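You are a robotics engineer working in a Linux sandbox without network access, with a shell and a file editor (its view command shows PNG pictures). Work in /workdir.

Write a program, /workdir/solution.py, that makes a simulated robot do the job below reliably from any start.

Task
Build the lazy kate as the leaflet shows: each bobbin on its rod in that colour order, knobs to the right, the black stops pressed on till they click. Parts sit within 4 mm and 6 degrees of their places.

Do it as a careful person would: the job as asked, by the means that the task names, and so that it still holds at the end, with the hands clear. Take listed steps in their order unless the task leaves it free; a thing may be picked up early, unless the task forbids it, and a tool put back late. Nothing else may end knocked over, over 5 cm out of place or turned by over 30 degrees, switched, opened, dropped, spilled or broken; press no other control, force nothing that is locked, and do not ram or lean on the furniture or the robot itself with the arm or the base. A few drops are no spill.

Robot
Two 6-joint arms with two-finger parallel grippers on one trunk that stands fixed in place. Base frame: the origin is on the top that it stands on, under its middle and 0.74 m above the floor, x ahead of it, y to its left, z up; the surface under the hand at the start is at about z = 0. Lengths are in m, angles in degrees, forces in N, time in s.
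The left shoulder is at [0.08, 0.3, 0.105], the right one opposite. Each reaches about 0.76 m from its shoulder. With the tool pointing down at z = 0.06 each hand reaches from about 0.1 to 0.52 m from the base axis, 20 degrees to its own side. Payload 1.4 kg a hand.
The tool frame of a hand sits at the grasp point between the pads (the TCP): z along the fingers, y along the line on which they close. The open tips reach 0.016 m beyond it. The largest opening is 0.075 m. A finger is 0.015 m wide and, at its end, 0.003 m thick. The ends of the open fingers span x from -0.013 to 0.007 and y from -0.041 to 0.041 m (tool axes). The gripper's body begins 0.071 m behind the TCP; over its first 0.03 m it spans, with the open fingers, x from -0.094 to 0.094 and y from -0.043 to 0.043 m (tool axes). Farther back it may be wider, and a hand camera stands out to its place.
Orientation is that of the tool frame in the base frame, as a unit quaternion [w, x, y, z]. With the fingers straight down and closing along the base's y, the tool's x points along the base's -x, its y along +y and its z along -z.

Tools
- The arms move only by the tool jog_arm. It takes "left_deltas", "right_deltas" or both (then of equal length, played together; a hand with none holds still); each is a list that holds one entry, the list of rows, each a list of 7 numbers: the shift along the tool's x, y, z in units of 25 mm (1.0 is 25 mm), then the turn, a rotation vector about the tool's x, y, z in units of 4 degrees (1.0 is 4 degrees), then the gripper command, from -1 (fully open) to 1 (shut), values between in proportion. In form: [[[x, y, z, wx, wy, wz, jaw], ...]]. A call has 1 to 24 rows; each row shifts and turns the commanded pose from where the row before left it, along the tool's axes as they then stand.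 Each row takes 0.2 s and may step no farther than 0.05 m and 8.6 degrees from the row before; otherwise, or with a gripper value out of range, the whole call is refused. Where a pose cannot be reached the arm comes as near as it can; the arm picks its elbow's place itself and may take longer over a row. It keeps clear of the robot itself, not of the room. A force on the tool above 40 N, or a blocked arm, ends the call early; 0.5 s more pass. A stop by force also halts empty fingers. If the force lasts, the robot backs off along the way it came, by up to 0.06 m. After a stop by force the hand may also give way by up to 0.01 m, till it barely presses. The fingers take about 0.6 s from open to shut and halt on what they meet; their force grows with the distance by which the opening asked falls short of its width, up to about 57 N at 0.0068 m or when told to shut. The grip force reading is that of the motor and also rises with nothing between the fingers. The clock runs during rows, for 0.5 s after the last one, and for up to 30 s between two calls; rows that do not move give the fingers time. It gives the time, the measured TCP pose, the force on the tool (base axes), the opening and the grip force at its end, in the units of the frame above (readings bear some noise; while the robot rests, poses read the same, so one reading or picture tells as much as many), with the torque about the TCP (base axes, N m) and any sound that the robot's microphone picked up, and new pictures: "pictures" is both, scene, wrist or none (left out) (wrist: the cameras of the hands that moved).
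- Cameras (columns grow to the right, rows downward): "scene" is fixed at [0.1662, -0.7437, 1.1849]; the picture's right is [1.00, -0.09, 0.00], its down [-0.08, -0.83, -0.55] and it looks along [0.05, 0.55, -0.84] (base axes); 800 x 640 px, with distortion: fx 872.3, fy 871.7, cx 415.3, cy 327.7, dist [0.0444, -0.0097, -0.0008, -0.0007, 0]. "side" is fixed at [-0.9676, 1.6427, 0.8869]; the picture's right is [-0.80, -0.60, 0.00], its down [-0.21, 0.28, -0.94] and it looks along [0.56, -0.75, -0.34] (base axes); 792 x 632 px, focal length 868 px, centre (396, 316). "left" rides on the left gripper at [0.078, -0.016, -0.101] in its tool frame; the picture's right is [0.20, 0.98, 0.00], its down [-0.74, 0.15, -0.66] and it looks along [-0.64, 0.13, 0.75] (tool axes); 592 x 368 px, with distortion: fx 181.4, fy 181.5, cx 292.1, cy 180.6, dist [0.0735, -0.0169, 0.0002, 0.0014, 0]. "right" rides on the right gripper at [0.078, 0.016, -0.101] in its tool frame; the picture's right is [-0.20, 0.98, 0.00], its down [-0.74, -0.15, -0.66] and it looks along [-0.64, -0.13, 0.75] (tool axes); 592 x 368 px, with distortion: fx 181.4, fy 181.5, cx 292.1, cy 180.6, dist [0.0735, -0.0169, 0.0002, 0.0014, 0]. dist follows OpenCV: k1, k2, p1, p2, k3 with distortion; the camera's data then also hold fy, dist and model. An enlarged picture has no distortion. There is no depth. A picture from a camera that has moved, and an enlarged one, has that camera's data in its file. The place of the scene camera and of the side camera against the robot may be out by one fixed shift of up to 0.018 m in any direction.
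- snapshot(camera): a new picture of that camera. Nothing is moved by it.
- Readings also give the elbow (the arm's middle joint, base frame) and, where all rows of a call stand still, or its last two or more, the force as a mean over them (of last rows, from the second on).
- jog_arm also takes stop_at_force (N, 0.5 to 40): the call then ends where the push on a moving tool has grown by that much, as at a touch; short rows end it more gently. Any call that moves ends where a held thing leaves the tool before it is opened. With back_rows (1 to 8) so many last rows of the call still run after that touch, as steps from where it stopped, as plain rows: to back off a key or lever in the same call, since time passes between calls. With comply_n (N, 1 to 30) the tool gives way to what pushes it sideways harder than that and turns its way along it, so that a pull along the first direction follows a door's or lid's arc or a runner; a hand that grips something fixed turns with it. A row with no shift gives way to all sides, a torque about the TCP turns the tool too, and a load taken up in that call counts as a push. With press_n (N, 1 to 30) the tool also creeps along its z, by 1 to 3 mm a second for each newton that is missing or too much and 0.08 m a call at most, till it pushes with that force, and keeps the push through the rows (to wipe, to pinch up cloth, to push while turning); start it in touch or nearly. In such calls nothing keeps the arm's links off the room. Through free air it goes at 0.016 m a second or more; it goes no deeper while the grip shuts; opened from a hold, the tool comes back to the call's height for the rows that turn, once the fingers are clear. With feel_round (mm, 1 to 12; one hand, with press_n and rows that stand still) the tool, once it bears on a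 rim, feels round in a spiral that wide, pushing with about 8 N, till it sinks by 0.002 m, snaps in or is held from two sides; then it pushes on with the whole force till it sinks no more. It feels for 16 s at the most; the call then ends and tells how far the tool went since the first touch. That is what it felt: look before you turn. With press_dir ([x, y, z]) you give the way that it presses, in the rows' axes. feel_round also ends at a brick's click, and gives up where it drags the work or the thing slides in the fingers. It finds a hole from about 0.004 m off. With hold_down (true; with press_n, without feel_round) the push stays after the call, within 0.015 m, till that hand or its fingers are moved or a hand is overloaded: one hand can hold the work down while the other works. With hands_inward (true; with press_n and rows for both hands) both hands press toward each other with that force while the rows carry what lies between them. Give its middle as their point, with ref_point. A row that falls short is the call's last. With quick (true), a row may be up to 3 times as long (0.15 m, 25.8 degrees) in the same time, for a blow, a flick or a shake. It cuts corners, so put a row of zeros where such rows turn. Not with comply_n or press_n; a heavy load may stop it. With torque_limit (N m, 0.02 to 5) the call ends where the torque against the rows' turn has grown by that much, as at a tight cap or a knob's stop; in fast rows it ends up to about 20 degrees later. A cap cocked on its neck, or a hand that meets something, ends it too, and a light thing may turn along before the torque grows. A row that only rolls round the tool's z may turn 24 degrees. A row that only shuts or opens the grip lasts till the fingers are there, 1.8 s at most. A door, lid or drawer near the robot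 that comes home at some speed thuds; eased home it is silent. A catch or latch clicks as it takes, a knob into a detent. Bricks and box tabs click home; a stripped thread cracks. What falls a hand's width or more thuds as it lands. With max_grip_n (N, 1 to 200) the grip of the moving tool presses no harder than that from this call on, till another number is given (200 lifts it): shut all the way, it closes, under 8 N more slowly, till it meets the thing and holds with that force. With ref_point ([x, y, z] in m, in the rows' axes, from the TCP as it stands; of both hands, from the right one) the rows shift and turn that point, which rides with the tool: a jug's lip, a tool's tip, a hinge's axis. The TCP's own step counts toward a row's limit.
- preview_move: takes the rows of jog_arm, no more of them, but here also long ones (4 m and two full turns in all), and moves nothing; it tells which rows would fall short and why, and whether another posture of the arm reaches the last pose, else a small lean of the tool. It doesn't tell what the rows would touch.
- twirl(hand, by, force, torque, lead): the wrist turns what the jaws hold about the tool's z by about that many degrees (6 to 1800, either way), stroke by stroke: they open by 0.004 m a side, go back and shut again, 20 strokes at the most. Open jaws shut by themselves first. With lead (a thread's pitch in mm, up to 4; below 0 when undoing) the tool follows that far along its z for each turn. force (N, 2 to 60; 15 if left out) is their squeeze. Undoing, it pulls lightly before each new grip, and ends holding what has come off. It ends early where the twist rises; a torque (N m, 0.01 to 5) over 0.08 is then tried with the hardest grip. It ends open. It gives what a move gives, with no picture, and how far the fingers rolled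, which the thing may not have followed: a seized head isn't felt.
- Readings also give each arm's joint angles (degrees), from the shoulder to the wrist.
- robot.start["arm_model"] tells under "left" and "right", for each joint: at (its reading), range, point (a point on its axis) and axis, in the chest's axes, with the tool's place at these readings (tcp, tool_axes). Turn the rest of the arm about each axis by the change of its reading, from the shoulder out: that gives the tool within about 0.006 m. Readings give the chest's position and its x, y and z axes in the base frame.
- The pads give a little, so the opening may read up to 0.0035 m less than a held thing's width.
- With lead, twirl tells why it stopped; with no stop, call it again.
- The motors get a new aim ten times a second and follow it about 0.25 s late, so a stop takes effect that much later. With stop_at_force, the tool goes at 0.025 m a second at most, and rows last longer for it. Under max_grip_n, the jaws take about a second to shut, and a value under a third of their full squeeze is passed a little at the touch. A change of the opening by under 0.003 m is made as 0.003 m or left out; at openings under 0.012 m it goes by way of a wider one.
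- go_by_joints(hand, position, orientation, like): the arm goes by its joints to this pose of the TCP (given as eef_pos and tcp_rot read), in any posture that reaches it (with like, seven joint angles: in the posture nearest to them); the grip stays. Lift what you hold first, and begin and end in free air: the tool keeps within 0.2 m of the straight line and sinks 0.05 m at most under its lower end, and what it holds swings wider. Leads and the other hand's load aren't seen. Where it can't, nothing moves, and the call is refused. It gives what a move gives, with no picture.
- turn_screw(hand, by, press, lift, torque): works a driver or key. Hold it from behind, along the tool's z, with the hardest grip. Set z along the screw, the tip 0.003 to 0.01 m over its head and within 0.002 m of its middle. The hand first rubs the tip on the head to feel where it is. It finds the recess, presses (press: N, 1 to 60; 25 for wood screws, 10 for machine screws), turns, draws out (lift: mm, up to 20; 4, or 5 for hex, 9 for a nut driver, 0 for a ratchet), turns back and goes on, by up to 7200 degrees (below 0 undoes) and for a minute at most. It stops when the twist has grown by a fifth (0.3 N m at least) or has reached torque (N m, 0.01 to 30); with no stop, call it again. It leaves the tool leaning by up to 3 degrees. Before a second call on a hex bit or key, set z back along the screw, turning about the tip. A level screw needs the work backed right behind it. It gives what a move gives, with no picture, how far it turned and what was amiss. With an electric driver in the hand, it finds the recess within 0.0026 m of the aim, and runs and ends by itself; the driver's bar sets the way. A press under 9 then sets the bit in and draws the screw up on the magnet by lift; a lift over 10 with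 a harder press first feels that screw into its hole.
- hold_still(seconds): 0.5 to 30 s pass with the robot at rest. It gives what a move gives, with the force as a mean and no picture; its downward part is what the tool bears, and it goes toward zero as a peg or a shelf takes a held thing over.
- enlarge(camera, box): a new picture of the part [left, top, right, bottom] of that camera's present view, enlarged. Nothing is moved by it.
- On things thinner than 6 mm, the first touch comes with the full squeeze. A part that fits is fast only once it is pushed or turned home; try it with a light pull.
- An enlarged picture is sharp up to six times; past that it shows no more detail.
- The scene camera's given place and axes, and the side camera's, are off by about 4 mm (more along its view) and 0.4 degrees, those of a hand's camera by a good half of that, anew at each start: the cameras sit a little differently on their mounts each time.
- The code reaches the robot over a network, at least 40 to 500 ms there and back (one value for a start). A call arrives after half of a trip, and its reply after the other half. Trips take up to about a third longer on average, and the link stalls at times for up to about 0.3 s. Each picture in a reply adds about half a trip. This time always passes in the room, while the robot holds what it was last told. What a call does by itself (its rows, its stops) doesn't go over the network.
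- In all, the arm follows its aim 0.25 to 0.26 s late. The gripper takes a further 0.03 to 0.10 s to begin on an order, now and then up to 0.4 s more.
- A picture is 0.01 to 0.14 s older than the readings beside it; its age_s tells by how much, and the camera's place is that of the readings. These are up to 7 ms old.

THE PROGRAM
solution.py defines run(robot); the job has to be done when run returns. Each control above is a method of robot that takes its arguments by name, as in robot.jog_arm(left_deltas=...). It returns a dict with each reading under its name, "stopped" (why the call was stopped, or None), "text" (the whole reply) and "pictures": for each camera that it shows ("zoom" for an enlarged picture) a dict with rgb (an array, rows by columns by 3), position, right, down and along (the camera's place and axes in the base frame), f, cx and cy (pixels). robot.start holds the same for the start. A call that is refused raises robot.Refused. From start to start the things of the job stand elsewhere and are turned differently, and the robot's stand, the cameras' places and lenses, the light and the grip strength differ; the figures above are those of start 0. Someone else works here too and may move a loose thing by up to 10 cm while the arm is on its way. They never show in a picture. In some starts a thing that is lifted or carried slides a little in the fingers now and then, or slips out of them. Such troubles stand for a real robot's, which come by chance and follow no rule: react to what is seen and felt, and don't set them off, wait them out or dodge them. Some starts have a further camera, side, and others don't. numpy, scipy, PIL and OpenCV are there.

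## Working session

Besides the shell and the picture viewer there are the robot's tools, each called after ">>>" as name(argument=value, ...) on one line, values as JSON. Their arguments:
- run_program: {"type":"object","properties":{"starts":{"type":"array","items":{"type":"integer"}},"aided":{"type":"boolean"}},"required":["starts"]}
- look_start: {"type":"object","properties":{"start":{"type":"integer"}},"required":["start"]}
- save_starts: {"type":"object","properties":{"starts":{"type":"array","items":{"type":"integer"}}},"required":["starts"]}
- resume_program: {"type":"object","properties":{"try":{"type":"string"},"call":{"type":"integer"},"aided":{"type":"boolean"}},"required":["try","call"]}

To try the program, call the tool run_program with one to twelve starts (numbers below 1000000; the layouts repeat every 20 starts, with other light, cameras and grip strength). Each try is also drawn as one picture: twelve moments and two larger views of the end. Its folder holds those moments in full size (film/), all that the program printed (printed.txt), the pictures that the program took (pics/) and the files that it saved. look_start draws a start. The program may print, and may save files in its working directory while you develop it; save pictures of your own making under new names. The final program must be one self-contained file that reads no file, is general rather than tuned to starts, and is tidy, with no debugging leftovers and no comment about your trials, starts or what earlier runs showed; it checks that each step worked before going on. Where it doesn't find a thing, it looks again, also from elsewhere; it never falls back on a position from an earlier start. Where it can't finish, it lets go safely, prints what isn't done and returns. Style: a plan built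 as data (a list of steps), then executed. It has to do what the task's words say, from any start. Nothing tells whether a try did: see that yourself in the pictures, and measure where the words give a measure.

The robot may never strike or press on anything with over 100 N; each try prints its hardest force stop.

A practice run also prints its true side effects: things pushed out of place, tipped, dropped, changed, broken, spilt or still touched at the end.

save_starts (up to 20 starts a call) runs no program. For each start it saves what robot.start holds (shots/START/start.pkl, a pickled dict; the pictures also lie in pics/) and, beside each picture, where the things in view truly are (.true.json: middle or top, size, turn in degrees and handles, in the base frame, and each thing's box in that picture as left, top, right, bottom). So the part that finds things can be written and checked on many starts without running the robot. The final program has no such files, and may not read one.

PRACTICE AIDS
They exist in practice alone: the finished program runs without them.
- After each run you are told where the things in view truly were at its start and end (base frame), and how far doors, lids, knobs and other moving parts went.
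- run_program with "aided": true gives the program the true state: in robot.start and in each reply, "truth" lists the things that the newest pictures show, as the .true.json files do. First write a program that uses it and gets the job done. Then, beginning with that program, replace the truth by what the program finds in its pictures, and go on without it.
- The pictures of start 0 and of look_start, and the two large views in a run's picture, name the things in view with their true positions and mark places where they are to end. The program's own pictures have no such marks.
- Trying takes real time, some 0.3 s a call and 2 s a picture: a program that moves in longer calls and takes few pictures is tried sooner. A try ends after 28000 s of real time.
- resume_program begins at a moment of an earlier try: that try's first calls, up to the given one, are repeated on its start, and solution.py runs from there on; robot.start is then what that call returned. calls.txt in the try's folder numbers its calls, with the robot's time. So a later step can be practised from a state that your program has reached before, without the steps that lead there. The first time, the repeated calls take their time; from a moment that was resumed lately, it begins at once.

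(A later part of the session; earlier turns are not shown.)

>>> run_program(starts=[140,141,142,143,144,145,146,147,148,149,150,151], aided=true)

```text
start 140: the program ran to its end; ended at 909 s after 542 calls; force stops 0; side effects: none; picture: runs/025_start140/film.png
truly, at the start (base frame, m): kate side board middle [0.317, 0.34, 0.039], turned -90.0 degrees; kate side board middle [0.317, 0.4, 0.039], turned -90.0 degrees; red plying bobbin middle [0.411, 0.17, 0.035], turned 0.0 degrees; bobbin rod middle [0.242, -0.308, 0.027], turned -178.0 degrees; yellow plying bobbin middle [0.231, 0.17, 0.035], turned 0.0 degrees; bobbin rod middle [0.317, -0.308, 0.027], turned -178.0 degrees; teal plying bobbin middle [0.321, 0.17, 0.035], turned 0.0 degrees; bobbin rod middle [0.392, -0.308, 0.027], turned -178.0 degrees; yarn guide post middle [0.407, 0.27, 0.054], turned -90.0 degrees; rod stop middle [0.219, 0.27, 0.019], turned 0.0 degrees; rod stop middle [0.274, 0.27, 0.019], turned 0.0 degrees; rod stop middle [0.329, 0.27, 0.019], turned 0.0 degrees; cream napkin middle [0.327, -0.542, 0.022], its own corners [[0.408, -0.472, 0.001], [0.369, -0.593, 0.001], [0.342, -0.657, 0.001], [0.297, -0.487, 0.045]], 24% lying open; lazy kate leaflet middle [0.605, -0.069, 0.133], turned -84.0 degrees; yellow t-shirt middle [0.286, 0.58, 0.032], its own corners (two of the hem, then the upper outer ends) [[0.29, 0.501, 0.001], [0.282, 0.573, 0.001], [0.384, 0.629, 0.001], [0.209, 0.525, 0.001]], the middle of its top edge [0.308, 0.664, 0.005], 20% lying open; lazy kate base middle [0.315, 0.005, 0.018], turned -90.0 degrees
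truly, at the end (base frame, m): kate side board middle [0.325, -0.046, 0.047], turned -90.0 degrees; kate side board middle [0.325, 0.056, 0.047], turned -90.0 degrees; red plying bobbin middle [0.256, 0.006, 0.057], turned 0.0 degrees; bobbin rod middle [0.393, 0.0, 0.059], turned -179.0 degrees; yellow plying bobbin middle [0.324, 0.006, 0.057], turned 0.0 degrees; bobbin rod middle [0.324, 0.0, 0.059], turned -180.0 degrees; teal plying bobbin middle [0.392, 0.007, 0.057], turned 0.0 degrees; bobbin rod middle [0.256, 0.0, 0.059], turned -180.0 degrees; yarn guide post middle [0.206, 0.006, 0.056], turned -91.0 degrees; rod stop middle [0.256, 0.074, 0.059], turned 0.0 degrees; rod stop middle [0.324, 0.074, 0.059], turned 0.0 degrees; rod stop middle [0.392, 0.074, 0.059], turned 1.0 degrees; lazy kate base middle [0.313, 0.005, 0.018], turned -90.0 degrees; lazy kate kit board middle [0.317, 0.005, 0.014], turned -90.0 degrees; lazy kate leaflet middle [0.605, -0.069, 0.133], turned -84.0 degrees; cream napkin middle [0.327, -0.542, 0.022], its own corners [[0.408, -0.472, 0.001], [0.369, -0.593, 0.001], [0.342, -0.657, 0.001], [0.297, -0.487, 0.045]], 24% lying open
stand the left board in its slot: dropped
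press the far stop on: dropped
built

start 141: the program ran to its end; ended at 1228 s after 683 calls; force stops 0; side effects: none; picture: runs/025_start141/film.png
truly, at the start (base frame, m): kate side board middle [0.267, 0.29, 0.039], turned -90.0 degrees; kate side board middle [0.267, 0.35, 0.039], turned -90.0 degrees; red plying bobbin middle [0.361, 0.12, 0.035], turned 0.0 degrees; bobbin rod middle [0.192, -0.358, 0.027], turned -178.0 degrees; yellow plying bobbin middle [0.181, 0.12, 0.035], turned 0.0 degrees; bobbin rod middle [0.267, -0.358, 0.027], turned -178.0 degrees; teal plying bobbin middle [0.271, 0.12, 0.035], turned 0.0 degrees; bobbin rod middle [0.342, -0.358, 0.027], turned -178.0 degrees; yarn guide post middle [0.357, 0.22, 0.054], turned -90.0 degrees; rod stop middle [0.169, 0.22, 0.019], turned 0.0 degrees; rod stop middle [0.224, 0.22, 0.019], turned 0.0 degrees; rod stop middle [0.279, 0.22, 0.019], turned 0.0 degrees; lazy kate leaflet middle [0.561, -0.104, 0.133], turned -84.0 degrees; yellow t-shirt middle [0.236, 0.53, 0.032], its own corners (two of the hem, then the upper outer ends) [[0.24, 0.451, 0.001], [0.232, 0.523, 0.001], [0.334, 0.579, 0.001], [0.159, 0.475, 0.001]], the middle of its top edge [0.258, 0.614, 0.005], 20% lying open; lazy kate base middle [0.265, -0.045, 0.018], turned -90.0 degrees; lazy kate kit board middle [0.267, -0.045, 0.014], turned -90.0 degrees
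truly, at the end (base frame, m): kate side board middle [0.276, -0.098, 0.047], turned -89.0 degrees; kate side board middle [0.275, 0.004, 0.047], turned -89.0 degrees; red plying bobbin middle [0.207, -0.046, 0.057], turned 1.0 degrees; bobbin rod middle [0.344, -0.051, 0.059], turned -179.0 degrees; yellow plying bobbin middle [0.276, -0.045, 0.057], turned 1.0 degrees; bobbin rod middle [0.276, -0.052, 0.059], turned -179.0 degrees; teal plying bobbin middle [0.343, -0.045, 0.057], turned 1.0 degrees; bobbin rod middle [0.208, -0.052, 0.059], turned -179.0 degrees; yarn guide post middle [0.362, 0.225, 0.054], turned -75.0 degrees; rod stop middle [0.169, 0.22, 0.019], turned 2.0 degrees; rod stop middle [0.224, 0.22, 0.019], turned 2.0 degrees; rod stop middle [0.274, -0.179, 0.019], turned 86.0 degrees; lazy kate base middle [0.264, -0.047, 0.018], turned -89.0 degrees; lazy kate kit board middle [0.267, -0.045, 0.014], turned -90.0 degrees; lazy kate leaflet middle [0.561, -0.104, 0.133], turned -84.0 degrees; cream napkin middle [0.277, -0.592, 0.022], its own corners [[0.358, -0.522, 0.001], [0.319, -0.643, 0.001], [0.292, -0.707, 0.001], [0.247, -0.537, 0.045]], 24% lying open
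stand the left board in its slot: dropped
start the middle rod: dropped
thread the yellow bobbin: dropped
push the near rod home: the near rod didn't enter the left board
push the near rod home: the near rod didn't enter the left board
press the far stop on: the left hand didn't get to its goal
press the far stop on: the left hand didn't get to its goal
press the far stop on: the left hand didn't get to its goal
press the far stop on: the left hand didn't get to its goal
press the far stop on: the left hand didn't get to its goal
NOT DONE from press the far stop on

start 142: the program ran to its end; ended at 884 s after 505 calls; force stops 0; side effects: none; picture: runs/025_start142/film.png
truly, at the start (base frame, m): kate side board middle [0.317, 0.34, 0.039], turned -90.0 degrees; kate side board middle [0.317, 0.4, 0.039], turned -90.0 degrees; red plying bobbin middle [0.411, 0.17, 0.035], turned 0.0 degrees; bobbin rod middle [0.242, -0.308, 0.027], turned -178.0 degrees; yellow plying bobbin middle [0.231, 0.17, 0.035], turned 0.0 degrees; bobbin rod middle [0.317, -0.308, 0.027], turned -178.0 degrees; teal plying bobbin middle [0.321, 0.17, 0.035], turned 0.0 degrees; bobbin rod middle [0.392, -0.308, 0.027], turned -178.0 degrees; yarn guide post middle [0.407, 0.27, 0.054], turned -90.0 degrees; rod stop middle [0.219, 0.27, 0.019], turned 0.0 degrees; rod stop middle [0.274, 0.27, 0.019], turned 0.0 degrees; rod stop middle [0.329, 0.27, 0.019], turned 0.0 degrees; cream napkin middle [0.327, -0.542, 0.022], its own corners [[0.408, -0.472, 0.001], [0.369, -0.593, 0.001], [0.342, -0.657, 0.001], [0.297, -0.487, 0.045]], 24% lying open; yellow t-shirt middle [0.286, 0.58, 0.032], its own corners (two of the hem, then the upper outer ends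) [[0.29, 0.501, 0.001], [0.282, 0.573, 0.001], [0.384, 0.629, 0.001], [0.209, 0.525, 0.001]], the middle of its top edge [0.308, 0.664, 0.005], 20% lying open; lazy kate base middle [0.315, 0.005, 0.018], turned -90.0 degrees; lazy kate kit board middle [0.317, 0.005, 0.014], turned -90.0 degrees
truly, at the end (base frame, m): kate side board middle [0.326, -0.046, 0.047], turned -90.0 degrees; kate side board middle [0.327, 0.056, 0.047], turned -90.0 degrees; red plying bobbin middle [0.259, 0.008, 0.057], turned 0.0 degrees; bobbin rod middle [0.394, 0.0, 0.059], turned -180.0 degrees; yellow plying bobbin middle [0.327, 0.006, 0.057], turned 0.0 degrees; bobbin rod middle [0.327, 0.0, 0.059], turned 180.0 degrees; teal plying bobbin middle [0.394, 0.006, 0.057], turned 0.0 degrees; bobbin rod middle [0.259, 0.001, 0.059], turned 180.0 degrees; yarn guide post middle [0.207, 0.006, 0.056], turned -88.0 degrees; rod stop middle [0.259, 0.075, 0.059], turned 0.0 degrees; rod stop middle [0.327, 0.074, 0.059], turned 0.0 degrees; rod stop middle [0.394, 0.074, 0.059], turned 0.0 degrees; lazy kate base middle [0.314, 0.005, 0.018], turned -90.0 degrees; lazy kate kit board middle [0.317, 0.005, 0.014], turned -90.0 degrees; cream napkin middle [0.327, -0.542, 0.022], its own corners [[0.408, -0.472, 0.001], [0.369, -0.593, 0.001], [0.342, -0.657, 0.001], [0.297, -0.487, 0.045]], 24% lying open; lazy kate leaflet middle [0.616, -0.02, 0.133], turned -91.0 degrees
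stand the left board in its slot: dropped
plant the guide post: dropped
built

start 143: the program ran to its end; ended at 1031 s after 517 calls; force stops 0; side effects: none; picture: runs/025_start143/film.png
truly, at the start (base frame, m): kate side board middle [0.267, 0.29, 0.039], turned -90.0 degrees; kate side board middle [0.267, 0.35, 0.039], turned -90.0 degrees; red plying bobbin middle [0.361, 0.12, 0.035], turned 0.0 degrees; bobbin rod middle [0.192, -0.358, 0.027], turned -178.0 degrees; yellow plying bobbin middle [0.181, 0.12, 0.035], turned 0.0 degrees; bobbin rod middle [0.267, -0.358, 0.027], turned -178.0 degrees; teal plying bobbin middle [0.271, 0.12, 0.035], turned 0.0 degrees; bobbin rod middle [0.342, -0.358, 0.027], turned -178.0 degrees; yarn guide post middle [0.357, 0.22, 0.054], turned -90.0 degrees; rod stop middle [0.169, 0.22, 0.019], turned 0.0 degrees; rod stop middle [0.224, 0.22, 0.019], turned 0.0 degrees; rod stop middle [0.279, 0.22, 0.019], turned 0.0 degrees; lazy kate leaflet middle [0.545, -0.043, 0.133], turned -94.0 degrees; yellow t-shirt middle [0.236, 0.53, 0.032], its own corners (two of the hem, then the upper outer ends) [[0.24, 0.451, 0.001], [0.232, 0.523, 0.001], [0.334, 0.579, 0.001], [0.159, 0.475, 0.001]], the middle of its top edge [0.258, 0.614, 0.005], 20% lying open; lazy kate base middle [0.265, -0.045, 0.018], turned -90.0 degrees; lazy kate kit board middle [0.267, -0.045, 0.014], turned -90.0 degrees
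truly, at the end (base frame, m): kate side board middle [0.277, -0.096, 0.047], turned -90.0 degrees; kate side board middle [0.276, 0.006, 0.047], turned -90.0 degrees; red plying bobbin middle [0.208, -0.044, 0.057], turned 0.0 degrees; bobbin rod middle [0.344, -0.051, 0.059], turned -180.0 degrees; yellow plying bobbin middle [0.276, -0.044, 0.057], turned 0.0 degrees; bobbin rod middle [0.276, -0.051, 0.059], turned -180.0 degrees; teal plying bobbin middle [0.344, -0.045, 0.057], turned 0.0 degrees; bobbin rod middle [0.208, -0.051, 0.059], turned -180.0 degrees; yarn guide post middle [0.158, -0.045, 0.056], turned -88.0 degrees; rod stop middle [0.208, 0.023, 0.059], turned -180.0 degrees; rod stop middle [0.276, 0.023, 0.059], turned 0.0 degrees; rod stop middle [0.343, 0.023, 0.059], turned 1.0 degrees; lazy kate base middle [0.265, -0.045, 0.018], turned -90.0 degrees; lazy kate kit board middle [0.267, -0.045, 0.014], turned -90.0 degrees; cream napkin middle [0.277, -0.592, 0.022], its own corners [[0.358, -0.522, 0.001], [0.319, -0.643, 0.001], [0.292, -0.707, 0.001], [0.247, -0.537, 0.045]], 24% lying open; lazy kate leaflet middle [0.545, -0.043, 0.133], turned -94.0 degrees
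start the middle rod: dropped
press the near stop on: dropped
built

start 144: the program ran to its end; ended at 1044 s after 561 calls; force stops 0; side effects: none; picture: runs/025_start144/film.png
truly, at the start (base frame, m): kate side board middle [0.317, 0.34, 0.039], turned -90.0 degrees; kate side board middle [0.317, 0.4, 0.039], turned -90.0 degrees; red plying bobbin middle [0.411, 0.17, 0.035], turned 0.0 degrees; bobbin rod middle [0.242, -0.308, 0.027], turned -178.0 degrees; yellow plying bobbin middle [0.231, 0.17, 0.035], turned 0.0 degrees; bobbin rod middle [0.317, -0.308, 0.027], turned -178.0 degrees; teal plying bobbin middle [0.321, 0.17, 0.035], turned 0.0 degrees; bobbin rod middle [0.392, -0.308, 0.027], turned -178.0 degrees; yarn guide post middle [0.407, 0.27, 0.054], turned -90.0 degrees; rod stop middle [0.219, 0.27, 0.019], turned 0.0 degrees; rod stop middle [0.274, 0.27, 0.019], turned 0.0 degrees; rod stop middle [0.329, 0.27, 0.019], turned 0.0 degrees; cream napkin middle [0.327, -0.542, 0.022], its own corners [[0.408, -0.472, 0.001], [0.369, -0.593, 0.001], [0.342, -0.657, 0.001], [0.297, -0.487, 0.045]], 24% lying open; yellow t-shirt middle [0.286, 0.58, 0.032], its own corners (two of the hem, then the upper outer ends) [[0.29, 0.501, 0.001], [0.282, 0.573, 0.001], [0.384, 0.629, 0.001], [0.209, 0.525, 0.001]], the middle of its top edge [0.308, 0.664, 0.005], 20% lying open; lazy kate base middle [0.315, 0.005, 0.018], turned -90.0 degrees; lazy kate kit board middle [0.317, 0.005, 0.014], turned -90.0 degrees
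truly, at the end (base frame, m): kate side board middle [0.328, -0.045, 0.047], turned -90.0 degrees; kate side board middle [0.328, 0.056, 0.047], turned -90.0 degrees; red plying bobbin middle [0.261, 0.007, 0.057], turned 180.0 degrees; bobbin rod middle [0.396, 0.001, 0.059], turned -179.0 degrees; yellow plying bobbin middle [0.328, 0.008, 0.057], turned 0.0 degrees; bobbin rod middle [0.328, 0.0, 0.059], turned -180.0 degrees; teal plying bobbin middle [0.396, 0.008, 0.057], turned 1.0 degrees; bobbin rod middle [0.261, 0.0, 0.059], turned -180.0 degrees; yarn guide post middle [0.209, 0.005, 0.056], turned -89.0 degrees; rod stop middle [0.26, 0.074, 0.059], turned 0.0 degrees; rod stop middle [0.328, 0.074, 0.059], turned 0.0 degrees; rod stop middle [0.395, 0.075, 0.059], turned 1.0 degrees; lazy kate base middle [0.316, 0.005, 0.018], turned -90.0 degrees; lazy kate kit board middle [0.317, 0.005, 0.014], turned -90.0 degrees; cream napkin middle [0.327, -0.542, 0.022], its own corners [[0.408, -0.472, 0.001], [0.369, -0.593, 0.001], [0.342, -0.657, 0.001], [0.297, -0.487, 0.045]], 24% lying open; lazy kate leaflet middle [0.596, 0.006, 0.133], turned -87.0 degrees
start the near rod: dropped
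thread the red bobbin: dropped
plant the guide post: dropped
built

start 145: the program ran to its end; ended at 342 s after 151 calls; force stops 0; side effects: none; picture: runs/025_start145/film.png
truly, at the start (base frame, m): kate side board middle [0.317, 0.34, 0.039], turned -90.0 degrees; kate side board middle [0.317, 0.4, 0.039], turned -90.0 degrees; red plying bobbin middle [0.411, 0.17, 0.035], turned 0.0 degrees; bobbin rod middle [0.242, -0.308, 0.027], turned -178.0 degrees; yellow plying bobbin middle [0.231, 0.17, 0.035], turned 0.0 degrees; bobbin rod middle [0.317, -0.308, 0.027], turned -178.0 degrees; teal plying bobbin middle [0.321, 0.17, 0.035], turned 0.0 degrees; bobbin rod middle [0.392, -0.308, 0.027], turned -178.0 degrees; yarn guide post middle [0.407, 0.27, 0.054], turned -90.0 degrees; rod stop middle [0.219, 0.27, 0.019], turned 0.0 degrees; rod stop middle [0.274, 0.27, 0.019], turned 0.0 degrees; rod stop middle [0.329, 0.27, 0.019], turned 0.0 degrees; cream napkin middle [0.327, -0.542, 0.022], its own corners [[0.408, -0.472, 0.001], [0.369, -0.593, 0.001], [0.342, -0.657, 0.001], [0.297, -0.487, 0.045]], 24% lying open; yellow t-shirt middle [0.286, 0.58, 0.032], its own corners (two of the hem, then the upper outer ends) [[0.29, 0.501, 0.001], [0.282, 0.573, 0.001], [0.384, 0.629, 0.001], [0.209, 0.525, 0.001]], the middle of its top edge [0.308, 0.664, 0.005], 20% lying open; lazy kate base middle [0.315, 0.005, 0.018], turned -90.0 degrees; lazy kate kit board middle [0.317, 0.005, 0.014], turned -90.0 degrees
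truly, at the end (base frame, m): kate side board middle [0.327, -0.046, 0.047], turned -90.0 degrees; kate side board middle [0.327, 0.056, 0.047], turned -90.0 degrees; red plying bobbin middle [0.411, 0.17, 0.035], turned 0.0 degrees; bobbin rod middle [0.395, -0.121, 0.039], turned -134.0 degrees; yellow plying bobbin middle [0.231, 0.17, 0.035], turned 0.0 degrees; bobbin rod middle [0.315, -0.307, 0.027], turned 179.0 degrees; teal plying bobbin middle [0.363, 0.139, 0.035], turned 0.0 degrees; bobbin rod middle [0.39, -0.307, 0.027], turned 179.0 degrees; yarn guide post middle [0.407, 0.27, 0.054], turned -90.0 degrees; rod stop middle [0.219, 0.27, 0.019], turned 1.0 degrees; rod stop middle [0.274, 0.27, 0.019], turned 1.0 degrees; rod stop middle [0.329, 0.27, 0.019], turned 1.0 degrees; lazy kate base middle [0.315, 0.005, 0.018], turned -90.0 degrees; lazy kate kit board middle [0.317, 0.005, 0.014], turned -90.0 degrees; cream napkin middle [0.327, -0.542, 0.022], its own corners [[0.408, -0.472, 0.001], [0.369, -0.593, 0.001], [0.342, -0.657, 0.001], [0.297, -0.487, 0.045]], 24% lying open; yellow t-shirt middle [0.286, 0.58, 0.032], its own corners (two of the hem, then the upper outer ends) [[0.29, 0.501, 0.001], [0.282, 0.573, 0.001], [0.384, 0.629, 0.001], [0.209, 0.525, 0.001]], the middle of its top edge [0.308, 0.664, 0.005], 20% lying open
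thread the teal bobbin: dropped
thread the teal bobbin: the teal bobbin lies where the fingers can't get at it
thread the teal bobbin: the teal bobbin lies where the fingers can't get at it
thread the teal bobbin: the teal bobbin lies where the fingers can't get at it
thread the teal bobbin: the teal bobbin lies where the fingers can't get at it
NOT DONE from thread the teal bobbin

start 146: the program ran to its end; ended at 1258 s after 652 calls; force stops 0; side effects: none; picture: runs/025_start146/film.png
truly, at the start (base frame, m): kate side board middle [0.267, 0.29, 0.039], turned -90.0 degrees; kate side board middle [0.267, 0.35, 0.039], turned -90.0 degrees; red plying bobbin middle [0.361, 0.12, 0.035], turned 0.0 degrees; bobbin rod middle [0.192, -0.358, 0.027], turned -178.0 degrees; yellow plying bobbin middle [0.181, 0.12, 0.035], turned 0.0 degrees; bobbin rod middle [0.267, -0.358, 0.027], turned -178.0 degrees; teal plying bobbin middle [0.271, 0.12, 0.035], turned 0.0 degrees; bobbin rod middle [0.342, -0.358, 0.027], turned -178.0 degrees; yarn guide post middle [0.357, 0.22, 0.054], turned -90.0 degrees; rod stop middle [0.169, 0.22, 0.019], turned 0.0 degrees; rod stop middle [0.224, 0.22, 0.019], turned 0.0 degrees; rod stop middle [0.279, 0.22, 0.019], turned 0.0 degrees; lazy kate leaflet middle [0.535, -0.134, 0.133], turned -92.0 degrees; yellow t-shirt middle [0.236, 0.53, 0.032], its own corners (two of the hem, then the upper outer ends) [[0.24, 0.451, 0.001], [0.232, 0.523, 0.001], [0.334, 0.579, 0.001], [0.159, 0.475, 0.001]], the middle of its top edge [0.258, 0.614, 0.005], 20% lying open; lazy kate base middle [0.265, -0.045, 0.018], turned -90.0 degrees; lazy kate kit board middle [0.267, -0.045, 0.014], turned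 -90.0 degrees
truly, at the end (base frame, m): kate side board middle [0.277, -0.095, 0.047], turned -89.0 degrees; kate side board middle [0.276, 0.007, 0.047], turned -89.0 degrees; red plying bobbin middle [0.209, -0.043, 0.057], turned 1.0 degrees; bobbin rod middle [0.344, -0.05, 0.059], turned -180.0 degrees; yellow plying bobbin middle [0.276, -0.044, 0.057], turned 0.0 degrees; bobbin rod middle [0.276, -0.05, 0.059], turned -180.0 degrees; teal plying bobbin middle [0.345, -0.044, 0.057], turned 0.0 degrees; bobbin rod middle [0.208, -0.051, 0.059], turned -180.0 degrees; yarn guide post middle [0.158, -0.045, 0.056], turned -87.0 degrees; rod stop middle [0.208, 0.023, 0.059], turned 0.0 degrees; rod stop middle [0.276, 0.024, 0.059], turned 0.0 degrees; rod stop middle [0.344, 0.024, 0.059], turned 0.0 degrees; lazy kate base middle [0.265, -0.044, 0.018], turned -89.0 degrees; lazy kate kit board middle [0.267, -0.045, 0.014], turned -90.0 degrees; lazy kate leaflet middle [0.535, -0.134, 0.133], turned -92.0 degrees; cream napkin middle [0.277, -0.592, 0.022], its own corners [[0.358, -0.522, 0.001], [0.319, -0.643, 0.001], [0.292, -0.707, 0.001], [0.247, -0.537, 0.045]], 24% lying open
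stand the right board in its slot: dropped
thread the yellow bobbin: dropped
press the middle stop on: dropped
plant the guide post: dropped
built

start 147: the program ran to its end; ended at 1419 s after 671 calls; force stops 0; side effects: none; picture: runs/025_start147/film.png
truly, at the start (base frame, m): kate side board middle [0.317, 0.34, 0.039], turned -90.0 degrees; kate side board middle [0.317, 0.4, 0.039], turned -90.0 degrees; red plying bobbin middle [0.411, 0.17, 0.035], turned 0.0 degrees; bobbin rod middle [0.242, -0.308, 0.027], turned -178.0 degrees; yellow plying bobbin middle [0.231, 0.17, 0.035], turned 0.0 degrees; bobbin rod middle [0.317, -0.308, 0.027], turned -178.0 degrees; teal plying bobbin middle [0.321, 0.17, 0.035], turned 0.0 degrees; bobbin rod middle [0.392, -0.308, 0.027], turned -178.0 degrees; yarn guide post middle [0.407, 0.27, 0.054], turned -90.0 degrees; rod stop middle [0.219, 0.27, 0.019], turned 0.0 degrees; rod stop middle [0.274, 0.27, 0.019], turned 0.0 degrees; rod stop middle [0.329, 0.27, 0.019], turned 0.0 degrees; cream napkin middle [0.327, -0.542, 0.022], its own corners [[0.408, -0.472, 0.001], [0.369, -0.593, 0.001], [0.342, -0.657, 0.001], [0.297, -0.487, 0.045]], 24% lying open; lazy kate leaflet middle [0.595, -0.071, 0.133], turned -91.0 degrees; yellow t-shirt middle [0.286, 0.58, 0.032], its own corners (two of the hem, then the upper outer ends) [[0.29, 0.501, 0.001], [0.282, 0.573, 0.001], [0.384, 0.629, 0.001], [0.209, 0.525, 0.001]], the middle of its top edge [0.308, 0.664, 0.005], 20% lying open; lazy kate base middle [0.315, 0.005, 0.018], turned -90.0 degrees
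truly, at the end (base frame, m): kate side board middle [0.325, -0.046, 0.047], turned -90.0 degrees; kate side board middle [0.326, 0.056, 0.047], turned -90.0 degrees; red plying bobbin middle [0.257, 0.006, 0.057], turned -1.0 degrees; bobbin rod middle [0.394, -0.002, 0.059], turned 180.0 degrees; yellow plying bobbin middle [0.325, 0.005, 0.057], turned -1.0 degrees; bobbin rod middle [0.325, -0.001, 0.059], turned 180.0 degrees; teal plying bobbin middle [0.394, 0.004, 0.057], turned 0.0 degrees; bobbin rod middle [0.257, 0.0, 0.059], turned 180.0 degrees; yarn guide post middle [0.207, 0.006, 0.056], turned 83.0 degrees; rod stop middle [0.258, 0.074, 0.059], turned 179.0 degrees; rod stop middle [0.394, 0.072, 0.059], turned 0.0 degrees; rod stop middle [0.326, 0.073, 0.059], turned 0.0 degrees; lazy kate base middle [0.314, 0.005, 0.018], turned -90.0 degrees; lazy kate kit board middle [0.317, 0.005, 0.014], turned -90.0 degrees; lazy kate leaflet middle [0.595, -0.071, 0.133], turned -91.0 degrees; cream napkin middle [0.327, -0.542, 0.022], its own corners [[0.408, -0.472, 0.001], [0.369, -0.593, 0.001], [0.342, -0.657, 0.001], [0.297, -0.487, 0.045]], 24% lying open
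start the middle rod: dropped
press the near stop on: dropped
plant the guide post: dropped
built

start 148: the program ran to its end; ended at 1147 s after 549 calls; force stops 0; side effects: none; picture: runs/025_start148/film.png
truly, at the start (base frame, m): kate side board middle [0.317, 0.34, 0.039], turned -90.0 degrees; kate side board middle [0.317, 0.4, 0.039], turned -90.0 degrees; red plying bobbin middle [0.411, 0.17, 0.035], turned 0.0 degrees; bobbin rod middle [0.242, -0.308, 0.027], turned -178.0 degrees; yellow plying bobbin middle [0.231, 0.17, 0.035], turned 0.0 degrees; bobbin rod middle [0.317, -0.308, 0.027], turned -178.0 degrees; teal plying bobbin middle [0.321, 0.17, 0.035], turned 0.0 degrees; bobbin rod middle [0.392, -0.308, 0.027], turned -178.0 degrees; yarn guide post middle [0.407, 0.27, 0.054], turned -90.0 degrees; rod stop middle [0.219, 0.27, 0.019], turned 0.0 degrees; rod stop middle [0.274, 0.27, 0.019], turned 0.0 degrees; rod stop middle [0.329, 0.27, 0.019], turned 0.0 degrees; cream napkin middle [0.327, -0.542, 0.022], its own corners [[0.408, -0.472, 0.001], [0.369, -0.593, 0.001], [0.342, -0.657, 0.001], [0.297, -0.487, 0.045]], 24% lying open; yellow t-shirt middle [0.286, 0.58, 0.032], its own corners (two of the hem, then the upper outer ends) [[0.29, 0.501, 0.001], [0.282, 0.573, 0.001], [0.384, 0.629, 0.001], [0.209, 0.525, 0.001]], the middle of its top edge [0.308, 0.664, 0.005], 20% lying open; lazy kate base middle [0.315, 0.005, 0.018], turned -90.0 degrees; lazy kate kit board middle [0.317, 0.005, 0.014], turned -90.0 degrees
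truly, at the end (base frame, m): kate side board middle [0.326, -0.046, 0.047], turned -90.0 degrees; kate side board middle [0.326, 0.056, 0.047], turned -90.0 degrees; red plying bobbin middle [0.258, 0.007, 0.057], turned 180.0 degrees; bobbin rod middle [0.393, 0.0, 0.059], turned -180.0 degrees; yellow plying bobbin middle [0.326, 0.005, 0.057], turned 0.0 degrees; bobbin rod middle [0.326, 0.0, 0.059], turned -180.0 degrees; teal plying bobbin middle [0.393, 0.006, 0.057], turned 0.0 degrees; bobbin rod middle [0.258, 0.001, 0.059], turned -180.0 degrees; yarn guide post middle [0.435, 0.234, 0.014], turned -67.0 degrees; rod stop middle [0.258, 0.075, 0.059], turned 0.0 degrees; rod stop middle [0.326, 0.074, 0.059], turned 0.0 degrees; rod stop middle [0.393, 0.074, 0.059], turned 0.0 degrees; lazy kate base middle [0.314, 0.005, 0.018], turned -90.0 degrees; lazy kate kit board middle [0.317, 0.005, 0.014], turned -90.0 degrees; lazy kate leaflet middle [0.598, -0.033, 0.133], turned -84.0 degrees; cream napkin middle [0.327, -0.542, 0.022], its own corners [[0.408, -0.472, 0.001], [0.369, -0.593, 0.001], [0.342, -0.657, 0.001], [0.297, -0.487, 0.045]], 24% lying open
thread the red bobbin: dropped
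thread the red bobbin: the red bobbin isn't seen where the fingers should have it
press the far stop on: dropped
plant the guide post: dropped
plant the guide post: the post lies where the fingers can't get at it
plant the guide post: the post lies where the fingers can't get at it
plant the guide post: the post lies where the fingers can't get at it
plant the guide post: the post lies where the fingers can't get at it
NOT DONE from plant the guide post

start 149: the program ran to its end; ended at 1058 s after 533 calls; force stops 0; side effects: none; picture: runs/025_start149/film.png
truly, at the start (base frame, m): kate side board middle [0.317, 0.44, 0.039], turned -90.0 degrees; kate side board middle [0.317, 0.5, 0.039], turned -90.0 degrees; red plying bobbin middle [0.411, 0.27, 0.035], turned 0.0 degrees; bobbin rod middle [0.242, -0.208, 0.027], turned -178.0 degrees; yellow plying bobbin middle [0.231, 0.27, 0.035], turned 0.0 degrees; bobbin rod middle [0.317, -0.208, 0.027], turned -178.0 degrees; teal plying bobbin middle [0.321, 0.27, 0.035], turned 0.0 degrees; bobbin rod middle [0.392, -0.208, 0.027], turned -178.0 degrees; yarn guide post middle [0.407, 0.37, 0.054], turned -90.0 degrees; rod stop middle [0.219, 0.37, 0.019], turned 0.0 degrees; rod stop middle [0.274, 0.37, 0.019], turned 0.0 degrees; rod stop middle [0.329, 0.37, 0.019], turned 0.0 degrees; cream napkin middle [0.327, -0.442, 0.022], its own corners [[0.408, -0.372, 0.001], [0.369, -0.493, 0.001], [0.342, -0.557, 0.001], [0.297, -0.387, 0.045]], 24% lying open; lazy kate base middle [0.315, 0.105, 0.018], turned -90.0 degrees; lazy kate kit board middle [0.317, 0.105, 0.014], turned -90.0 degrees; lazy kate leaflet middle [0.615, 0.065, 0.133], turned -101.0 degrees
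truly, at the end (base frame, m): kate side board middle [0.327, 0.055, 0.047], turned -90.0 degrees; kate side board middle [0.327, 0.156, 0.047], turned -90.0 degrees; red plying bobbin middle [0.259, 0.107, 0.057], turned 180.0 degrees; bobbin rod middle [0.395, 0.1, 0.059], turned -180.0 degrees; yellow plying bobbin middle [0.328, 0.106, 0.057], turned 0.0 degrees; bobbin rod middle [0.327, 0.1, 0.059], turned -180.0 degrees; teal plying bobbin middle [0.395, 0.106, 0.057], turned 0.0 degrees; bobbin rod middle [0.259, 0.101, 0.059], turned -180.0 degrees; yarn guide post middle [0.207, 0.105, 0.056], turned 86.0 degrees; rod stop middle [0.258, 0.175, 0.059], turned -180.0 degrees; rod stop middle [0.327, 0.174, 0.059], turned 0.0 degrees; rod stop middle [0.395, 0.174, 0.059], turned 0.0 degrees; lazy kate base middle [0.315, 0.105, 0.018], turned -90.0 degrees; lazy kate kit board middle [0.317, 0.105, 0.014], turned -90.0 degrees; cream napkin middle [0.327, -0.442, 0.022], its own corners [[0.408, -0.372, 0.001], [0.369, -0.493, 0.001], [0.342, -0.557, 0.001], [0.297, -0.387, 0.045]], 24% lying open; lazy kate leaflet middle [0.615, 0.065, 0.133], turned -101.0 degrees
stand the right board in its slot: dropped
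thread the red bobbin: dropped
built

start 150: the program ran to its end; ended at 1150 s after 617 calls; force stops 0; side effects: none; picture: runs/025_start150/film.png
truly, at the start (base frame, m): kate side board middle [0.317, 0.29, 0.039], turned -90.0 degrees; kate side board middle [0.317, 0.35, 0.039], turned -90.0 degrees; red plying bobbin middle [0.411, 0.12, 0.035], turned 0.0 degrees; bobbin rod middle [0.242, -0.358, 0.027], turned -178.0 degrees; yellow plying bobbin middle [0.231, 0.12, 0.035], turned 0.0 degrees; bobbin rod middle [0.317, -0.358, 0.027], turned -178.0 degrees; teal plying bobbin middle [0.321, 0.12, 0.035], turned 0.0 degrees; bobbin rod middle [0.392, -0.358, 0.027], turned -178.0 degrees; yarn guide post middle [0.407, 0.22, 0.054], turned -90.0 degrees; rod stop middle [0.219, 0.22, 0.019], turned 0.0 degrees; rod stop middle [0.274, 0.22, 0.019], turned 0.0 degrees; rod stop middle [0.329, 0.22, 0.019], turned 0.0 degrees; yellow t-shirt middle [0.286, 0.53, 0.032], its own corners (two of the hem, then the upper outer ends) [[0.29, 0.451, 0.001], [0.282, 0.523, 0.001], [0.384, 0.579, 0.001], [0.209, 0.475, 0.001]], the middle of its top edge [0.308, 0.614, 0.005], 20% lying open; lazy kate base middle [0.315, -0.045, 0.018], turned -90.0 degrees; lazy kate leaflet middle [0.585, -0.071, 0.133], turned -91.0 degrees; lazy kate kit board middle [0.317, -0.045, 0.014], turned -90.0 degrees
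truly, at the end (base frame, m): kate side board middle [0.326, -0.096, 0.047], turned -90.0 degrees; kate side board middle [0.326, 0.006, 0.047], turned -90.0 degrees; red plying bobbin middle [0.258, -0.043, 0.057], turned 0.0 degrees; bobbin rod middle [0.394, -0.05, 0.059], turned -180.0 degrees; yellow plying bobbin middle [0.326, -0.045, 0.057], turned 0.0 degrees; bobbin rod middle [0.326, -0.052, 0.059], turned -180.0 degrees; teal plying bobbin middle [0.394, -0.044, 0.057], turned 0.0 degrees; bobbin rod middle [0.258, -0.05, 0.059], turned -180.0 degrees; yarn guide post middle [0.208, -0.044, 0.056], turned -89.0 degrees; rod stop middle [0.258, 0.024, 0.059], turned 0.0 degrees; rod stop middle [0.326, 0.022, 0.059], turned 0.0 degrees; rod stop middle [0.394, 0.024, 0.059], turned 0.0 degrees; lazy kate base middle [0.314, -0.045, 0.018], turned -90.0 degrees; lazy kate kit board middle [0.317, -0.045, 0.014], turned -90.0 degrees; lazy kate leaflet middle [0.585, -0.071, 0.133], turned -91.0 degrees; cream napkin middle [0.327, -0.592, 0.022], its own corners [[0.408, -0.522, 0.001], [0.369, -0.643, 0.001], [0.342, -0.707, 0.001], [0.297, -0.537, 0.045]], 24% lying open
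stand the left board in its slot: dropped
start the middle rod: dropped
thread the yellow bobbin: dropped
plant the guide post: dropped
built

start 151: the program ran to its end; ended at 1359 s after 621 calls; force stops 0; side effects: none; picture: runs/025_start151/film.png
truly, at the start (base frame, m): kate side board middle [0.317, 0.34, 0.039], turned -90.0 degrees; kate side board middle [0.317, 0.4, 0.039], turned -90.0 degrees; red plying bobbin middle [0.411, 0.17, 0.035], turned 0.0 degrees; bobbin rod middle [0.242, -0.308, 0.027], turned -178.0 degrees; yellow plying bobbin middle [0.231, 0.17, 0.035], turned 0.0 degrees; bobbin rod middle [0.317, -0.308, 0.027], turned -178.0 degrees; teal plying bobbin middle [0.321, 0.17, 0.035], turned 0.0 degrees; bobbin rod middle [0.392, -0.308, 0.027], turned -178.0 degrees; yarn guide post middle [0.407, 0.27, 0.054], turned -90.0 degrees; rod stop middle [0.219, 0.27, 0.019], turned 0.0 degrees; rod stop middle [0.274, 0.27, 0.019], turned 0.0 degrees; rod stop middle [0.329, 0.27, 0.019], turned 0.0 degrees; cream napkin middle [0.327, -0.542, 0.022], its own corners [[0.408, -0.472, 0.001], [0.369, -0.593, 0.001], [0.342, -0.657, 0.001], [0.297, -0.487, 0.045]], 24% lying open; yellow t-shirt middle [0.286, 0.58, 0.032], its own corners (two of the hem, then the upper outer ends) [[0.29, 0.501, 0.001], [0.282, 0.573, 0.001], [0.384, 0.629, 0.001], [0.209, 0.525, 0.001]], the middle of its top edge [0.308, 0.664, 0.005], 20% lying open; lazy kate base middle [0.315, 0.005, 0.018], turned -90.0 degrees; lazy kate kit board middle [0.317, 0.005, 0.014], turned -90.0 degrees
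truly, at the end (base frame, m): kate side board middle [0.327, -0.046, 0.047], turned -90.0 degrees; kate side board middle [0.327, 0.056, 0.047], turned -90.0 degrees; red plying bobbin middle [0.259, 0.005, 0.057], turned 0.0 degrees; bobbin rod middle [0.395, 0.0, 0.059], turned 180.0 degrees; yellow plying bobbin middle [0.327, 0.006, 0.057], turned 0.0 degrees; bobbin rod middle [0.327, -0.001, 0.059], turned 180.0 degrees; teal plying bobbin middle [0.395, 0.006, 0.057], turned 0.0 degrees; bobbin rod middle [0.259, -0.001, 0.059], turned 180.0 degrees; yarn guide post middle [0.207, -0.014, 0.034], turned -9.0 degrees; rod stop middle [0.259, 0.073, 0.059], turned 0.0 degrees; rod stop middle [0.327, 0.073, 0.059], turned 0.0 degrees; rod stop middle [0.395, 0.074, 0.059], turned 0.0 degrees; lazy kate base middle [0.315, 0.005, 0.018], turned -90.0 degrees; lazy kate kit board middle [0.317, 0.005, 0.014], turned -90.0 degrees; cream napkin middle [0.327, -0.542, 0.022], its own corners [[0.408, -0.472, 0.001], [0.369, -0.593, 0.001], [0.342, -0.657, 0.001], [0.297, -0.487, 0.045]], 24% lying open; lazy kate leaflet middle [0.618, -0.048, 0.133], turned -96.0 degrees
stand the left board in its slot: dropped
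thread the teal bobbin: dropped
start the near rod: dropped
plant the guide post: dropped
plant the guide post: the post lies where the fingers can't get at it
plant the guide post: the post lies where the fingers can't get at it
plant the guide post: the post lies where the fingers can't get at it
plant the guide post: the post lies where the fingers can't get at it
NOT DONE from plant the guide post
```

```bash
cd /workdir; for s in 140 141 142 143 144 145 146 147; do echo == $s; grep -E "MISCHIEF|sought|WAY|set down|SETBACK|STOP|check post|meet the" runs/025_start$s/log.txt | cut -c1-170 | uniq; done
```

```text
== 140
#55 t=116.3  STOP[stopped in row 4 (left hand): the held thing left the tool; the commanded pose is now the measured one] | l14 at [317.6 395.5 163.7] off [-49.5 198.6  -
MISCHIEF drop left board 55 [327.9 395.  146.2] 0.52
SETBACK stand the left board in its slot dropped
sought left board [312.6 392.6  37.8] [313.1 392.5  37.9] [1.0, -0.02, -0.0] 1.0 0.7353896103896104
MISCHIEF drop far stop 375 [362.9 213.2  94.2] 0.35
SETBACK press the far stop on dropped
sought far stop [334.5 255.8  14.9] [335.1 256.8  16.9] [0.01, 1.0, -0.01] -0.36 0.6388888888888888
check post [-0.2  0.5  0.1  0.6 -0.2 -0.8] [(50, 76), (23, 59)]
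check post [ 0.   0.7  0.2 -0.3 -0.  -1.7] [(68, 91), (46, 70)]
check post [-0.   0.7  0.1 -0.2  0.  -1.7] [(46, 53), (39, 55)]
== 141
MISCHIEF drop left board 55 [318.7 137.9 142.7] 0.59
SETBACK stand the left board in its slot dropped
sought left board [360.1 204.7  35. ] [360.7 204.3  35.8] [0.99, -0.11, -0.0] 0.85 0.6273653566229985
MISCHIEF drop middle rod 206 [ 282.8 -257.4   58.5] 0.91
SETBACK start the middle rod dropped
sought middle rod [ 290.5 -237.2   27.4] [ 291.3 -236.2   26.8] [-0.0, 0.98, -0.2] 0.39 0.8325892857142857
MISCHIEF drop yellow bobbin 275 [178.4 124.5 126.1] 0.21
SETBACK thread the yellow bobbin dropped
sought yellow bobbin [176.5 125.8  34.6] [177.1 125.7  35. ] [0.02, -1.0, 0.0] 0.7 0.7406103286384976
SETBACK push the near rod home the near rod didn't enter the left board
sought far stop [273.2 237.4  16.7] [275.4 242.1  15.5] [-0.0, 0.0, -1.0] -0.0 0.7556270096463023
WAY [('left', 14, 22, 0, -7)] [ -30. -125.    1.    0.   -0.  -90.]
#634 t=1117.5  | l6 at [ 235.4 -127.8  120.4] off [0. 0. 0. 0. 0. 0.] F [ 0.5  4.9 -2. ] w 20.7 <left hand out of reach, approached as far as the arm can: row 1 (row 1: t
#635 t=1119.3  | l8 at [ 235.5 -129.4  120. ] off [0. 0. 0. 0. 0. 0.] F [ 0.7  5.1 -1.3] w 20.7 <left hand out of reach, approached as far as the arm can: row 2 (row 2: t
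#637 t=1124.6  | l9 at [ 240.  -133.9  114.4] off [0. 0. 0. 0. 0. 0.] F [ 0.  -3.6  1.4] w 20.7 <left hand out of reach, approached as far as the arm can: row 5 (row 5: t
#638 t=1126.6  | l6 at [ 240.  -133.8  114.3] off [0. 0. 0. 0. 0. 0.] F [-0.4 -2.6  1.2] w 20.7 <left hand out of reach, approached as far as the arm can: row 2 (row 2: t
SETBACK press the far stop on the left hand didn't get to its goal
#640 t=1133.2  | l9 at [ 241.5 -130.7  119. ] off [0. 0. 0. 0. 0. 0.] F [ 0.2  2.8 -1.4] w 20.7 <left hand out of reach, approached as far as the arm can: row 5 (row 5: t
#641 t=1135.6  | l6 at [ 241.4 -130.7  118.9] off [0. 0. 0. 0. 0. 0.] F [0.8 1.4 0.2] w 20.7 <left hand out of reach, approached as far as the arm can: row 2 (row 2: the 
#643 t=1141.1  | l9 at [ 242.2 -134.4  115.7] off [0. 0. 0. 0. 0. 0.] F [ 0.4  6.5 -1. ] w 20.7 <left hand out of reach, approached as far as the arm can: row 5 (row 5: t
#644 t=1143.0  | l6 at [ 242.2 -134.5  115.8] off [0. 0. 0. 0. 0. 0.] F [ 0.3  3.6 -0.4] w 20.7 <left hand out of reach, approached as far as the arm can: row 2 (row 2: t
SETBACK press the far stop on the left hand didn't get to its goal
#646 t=1149.0  | l9 at [ 241.9 -133.3  114.6] off [0. 0. 0. 0. 0. 0.] F [-0.5  7.1 -1.9] w 20.7 <left hand out of reach, approached as far as the arm can: row 5 (row 5: t
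#647 t=1151.2  | l6 at [ 241.9 -133.4  114.7] off [0. 0. 0. 0. 0. 0.] F [-0.2  4.6 -0.9] w 20.7 <left hand out of reach, approached as far as the arm can: row 2 (row 2: t
#649 t=1156.6  | l9 at [ 240.2 -134.9  115.3] off [0. 0. 0. 0. 0. 0.] F [ 0.5 -2.6  1.5] w 20.7 <left hand out of reach, approached as far as the arm can: row 5 (row 5: t
#650 t=1158.8  | l6 at [ 240.6 -134.8  114.9] off [0. 0. 0. 0. 0. 0.] F [-1.1 -2.1  0.6] w 20.7 <left hand out of reach, approached as far as the arm can: row 2 (row 2: t
SETBACK press the far stop on the left hand didn't get to its goal
#652 t=1165.2  | l9 at [ 241.7 -130.8  116.9] off [0. 0. 0. 0. 0. 0.] F [ 0.5  5.  -1.2] w 20.7 <left hand out of reach, approached as far as the arm can: row 5 (row 5: t
#653 t=1167.3  | l6 at [ 241.7 -130.9  117. ] off [0. 0. 0. 0. 0. 0.] F [ 0.9  5.5 -0.9] w 20.7 <left hand out of reach, approached as far as the arm can: row 2 (row 2: t
#655 t=1172.3  | l9 at [ 242.3 -135.6  113. ] off [0. 0. 0. 0. 0. 0.] F [ 0.5  5.7 -1.1] w 20.7 <left hand out of reach, approached as far as the arm can: row 5 (row 5: t
#656 t=1174.4  | l6 at [ 242.6 -136.   113.2] off [0. 0. 0. 0. 0. 0.] F [ 0.2  4.2 -1.7] w 20.7 <left hand out of reach, approached as far as the arm can: row 2 (row 2: t
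SETBACK press the far stop on the left hand didn't get to its goal
#658 t=1180.2  | l9 at [ 242.1 -135.3  111.9] off [0. 0. 0. 0. 0. 0.] F [-0.3 -5.6  1. ] w 20.7 <left hand out of reach, approached as far as the arm can: row 5 (row 5: t
#659 t=1182.2  | l6 at [ 242.2 -134.9  111.3] off [0. 0. 0. 0. 0. 0.] F [-0.3 -2.8  0.9] w 20.7 <left hand out of reach, approached as far as the arm can: row 2 (row 2: t
#661 t=1187.0  | l9 at [ 242.7 -135.8  115.2] off [0. 0. 0. 0. 0. 0.] F [-0.2  0.5  1.1] w 20.7 <left hand out of reach, approached as far as the arm can: row 5 (row 5: t
#662 t=1189.1  | l6 at [ 242.7 -135.8  115. ] off [0. 0. 0. 0. 0. 0.] F [0.5 0.8 0.9] w 20.7 <left hand out of reach, approached as far as the arm can: row 2 (row 2: the 
SETBACK press the far stop on the left hand didn't get to its goal
#664 t=1195.2  | l9 at [ 241.1 -134.8  111.1] off [0. 0. 0. 0. 0. 0.] F [ 0.7  5.2 -1.2] w 20.7 <left hand out of reach, approached as far as the arm can: row 5 (row 5: t
#665 t=1197.2  | l6 at [ 241.1 -134.9  111.1] off [0. 0. 0. 0. 0. 0.] F [ 0.6  4.7 -1.6] w 20.7 <left hand out of reach, approached as far as the arm can: row 2 (row 2: t
#667 t=1202.1  | l9 at [ 242.7 -135.5  113.2] off [0. 0. 0. 0. 0. 0.] F [ 0.3  1.9 -0.4] w 20.7 <left hand out of reach, approached as far as the arm can: row 5 (row 5: t
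#668 t=1204.3  | l6 at [ 242.7 -135.5  113.2] off [0. 0. 0. 0. 0. 0.] F [ 1.2  0.6 -0.7] w 20.7 <left hand out of reach, approached as far as the arm can: row 2 (row 2: t
== 142
MISCHIEF drop left board 59 [362.3 148.6 148.5] 0.62
SETBACK stand the left board in its slot dropped
sought left board [370.7 245.7  38.6] [369.9 250.8  37.9] [-1.0, 0.01, 0.0] 0.92 0.7964601769911505
MISCHIEF drop post 439 [321.4  81.1  94.8] 0.55
SETBACK plant the guide post dropped
sought post [361.6 129.8  50.9] [361.3 130.   50.2] [0.0, 0.0, 1.0] 1.0 0.6766467065868264
check post [ 0.1 -0.   0.2  1.2 -0.3 -0.9] [(37, 80), (19, 57)]
check post [ 0.4 -0.3 -0.6 -0.7 -0.3 -0.5] [(70, 84), (50, 74)]
check post [ 0.4 -0.3 -0.6 -0.7 -0.3 -0.4] [(46, 55), (29, 52)]
== 143
MISCHIEF drop middle rod 166 [ 276.4 -260.4   61.1] 0.91
SETBACK start the middle rod dropped
sought middle rod [ 284.3 -238.3   27. ] [ 284.9 -239.7   26.8] [0.0, 0.98, -0.2] -0.01 0.8123569794050344
MISCHIEF drop near stop 429 [200.2 191.   56.3] 0.24
SETBACK press the near stop on dropped
sought near stop [170.1 220.5  17.5] [170.1 220.5  17.7] [-0.04, 1.0, -0.01] 0.94 0.8639240506329114
check post [ 0.2  0.9  0.7 -0.9  0.6  0.4] [(53, 84), (17, 60)]
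check post [ 0.1  0.6  0.7 -0.6  0.1  0.4] [(74, 86), (52, 86)]
check post [ 0.1  0.6  0.7 -0.6  0.1  0.5] [(52, 57), (27, 51)]
== 144
MISCHIEF drop near rod 225 [ 248.7 -217.9   57.5] 0.86
SETBACK start the near rod dropped
sought near rod [ 279.9 -175.8   16.3] [ 280.  -175.2   16.4] [0.05, 1.0, -0.06] -0.47 0.6995412844036697
MISCHIEF drop red bobbin 285 [324.9  44.3 123.9] 0.62
SETBACK thread the red bobbin dropped
sought red bobbin [361.4 101.3  50.5] [360.8 100.9  50.9] [-0.12, -0.87, 0.49] 0.6 0.7420634920634921
MISCHIEF drop post 462 [247.6  21.2  92.5] 0.7
SETBACK plant the guide post dropped
sought post [297.  -15.9  56.1] [304.7  16.5  45.7] [0.3, -0.94, 0.13] 0.13 0.18095238095238095
sought post [298.9  28.7  48.7] [302.7  62.   71. ] [0.0, 0.0, 1.0] 1.0 0.6654676258992805
check post [ 0.5 -0.5 -0.1  0.8 -0.  -0.3] [(44, 79), (8, 60)]
check post [ 0.5 -0.4 -0.1 -0.5 -0.2 -0.7] [(74, 87), (43, 75)]
check post [ 0.5 -0.4 -0.1 -0.5 -0.2 -0.5] [(53, 57), (36, 57)]
== 145
MISCHIEF drop teal bobbin 121 [368.   95.1 132.8] 0.47
SETBACK thread the teal bobbin dropped
sought teal bobbin [358.2 141.4  36.5] [358.5 141.8  34. ] [-0.01, 1.0, -0.0] 0.34 0.8020565552699229
SETBACK thread the teal bobbin the teal bobbin lies where the fingers can't get at it
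== 146
MISCHIEF drop right board 24 [282.8 -95.7  90.4] 0.94
SETBACK stand the right board in its slot dropped
sought right board [ 305.5 -107.5   34.1] [ 306.2 -107.5   33.9] [1.0, -0.0, -0.0] 0.0 0.7245762711864406
WAY [('left', 43, 62, 0, 7), ('right', 0, 12, 0, 12)] [12. -0. 41.  0.  0.  0.]
set down right board [-1.2 -0.7  0.   0.4  0.  -0.3] 0.04075289756963474
MISCHIEF drop yellow bobbin 273 [189.6 118.  106.5] 0.06
SETBACK thread the yellow bobbin dropped
sought yellow bobbin [190.1 121.   34.3] [190.2 120.9  34.3] [-0.01, -1.0, 0.0] 0.82 0.7848699763593381
MISCHIEF drop middle stop 475 [282.7 112.8  57.3] 0.58
SETBACK press the middle stop on dropped
sought middle stop [257.9 185.4  16.6] [259.2 185.   15.5] [-0.01, 1.0, -0.0] -0.98 0.8273615635179153
MISCHIEF drop post 576 [315.4  90.9  91.8] 0.41
SETBACK plant the guide post dropped
sought post [345.6 143.9  53.3] [346.1 144.2  54.2] [0.01, 0.01, 1.0] 1.0 0.6819484240687679
check post [ 0.3  0.5 -0.1 -0.1 -0.1 -0. ] [(45, 79), (22, 57)]
check post [ 0.4  0.2 -0.2  0.3  0.2  0.4] [(74, 86), (45, 86)]
check post [ 0.4  0.2 -0.2  0.3  0.2  0.4] [(45, 52), (33, 51)]
== 147
MISCHIEF drop middle rod 178 [ 323.4 -213.8   57.5] 0.7
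SETBACK start the middle rod dropped
sought middle rod [ 328.6 -220.4   30.5] [ 329.6 -220.7   31.9] [0.0, 1.0, 0.0] 0.36 0.8209302325581396
sought far stop [221.  265.6  17.3] [271.9 266.8  16.9] [-0.03, 1.0, 0.01] -0.83 0.7102803738317757
sought middle stop [327.3 263.5  13.2] [327.  266.9  17.1] [-0.04, 1.0, -0.01] -0.96 0.7737003058103975
MISCHIEF drop near stop 488 [239.  242.7  56.5] 0.14
SETBACK press the near stop on dropped
sought near stop [219.5 263.3  13.9] [215.3 266.   17.5] [0.01, 1.0, -0.01] -0.99 0.8161993769470405
MISCHIEF drop post 554 [391.9 206.1  93.8] 0.2
SETBACK plant the guide post dropped
sought post [363.4 267.8  19.3] [362.7 265.9  23.6] [-0.95, -0.0, -0.3] -0.3 0.7749360613810742
WAY [('left', 39, 12, 0, 8)] [ 43.1 232.   -4.1   0.  -90.    0. ]
set down post [ -0.8   2.   -0.1   0.   -0.6 180. ] -0.8051374861420962
WAY [('left', 36, 12, 0, 7)] [  0.1 232.1 -10.    0.    0.   30. ]
set down post [   8.8   -0.4    2.2    7.4   -0.6 -179.7] 0.9615235122766297
check post [ 0.2 -0.1 -0.  -1.2 -0.4 -1.8] [(50, 81), (25, 56)]
check post [ 0.6 -0.3  0.1 -1.1 -0.1 -3.1] [(68, 94), (47, 73)]
check post [ 0.6 -0.3  0.1 -1.1 -0.2 -3.5] [(43, 56), (34, 56)]
```

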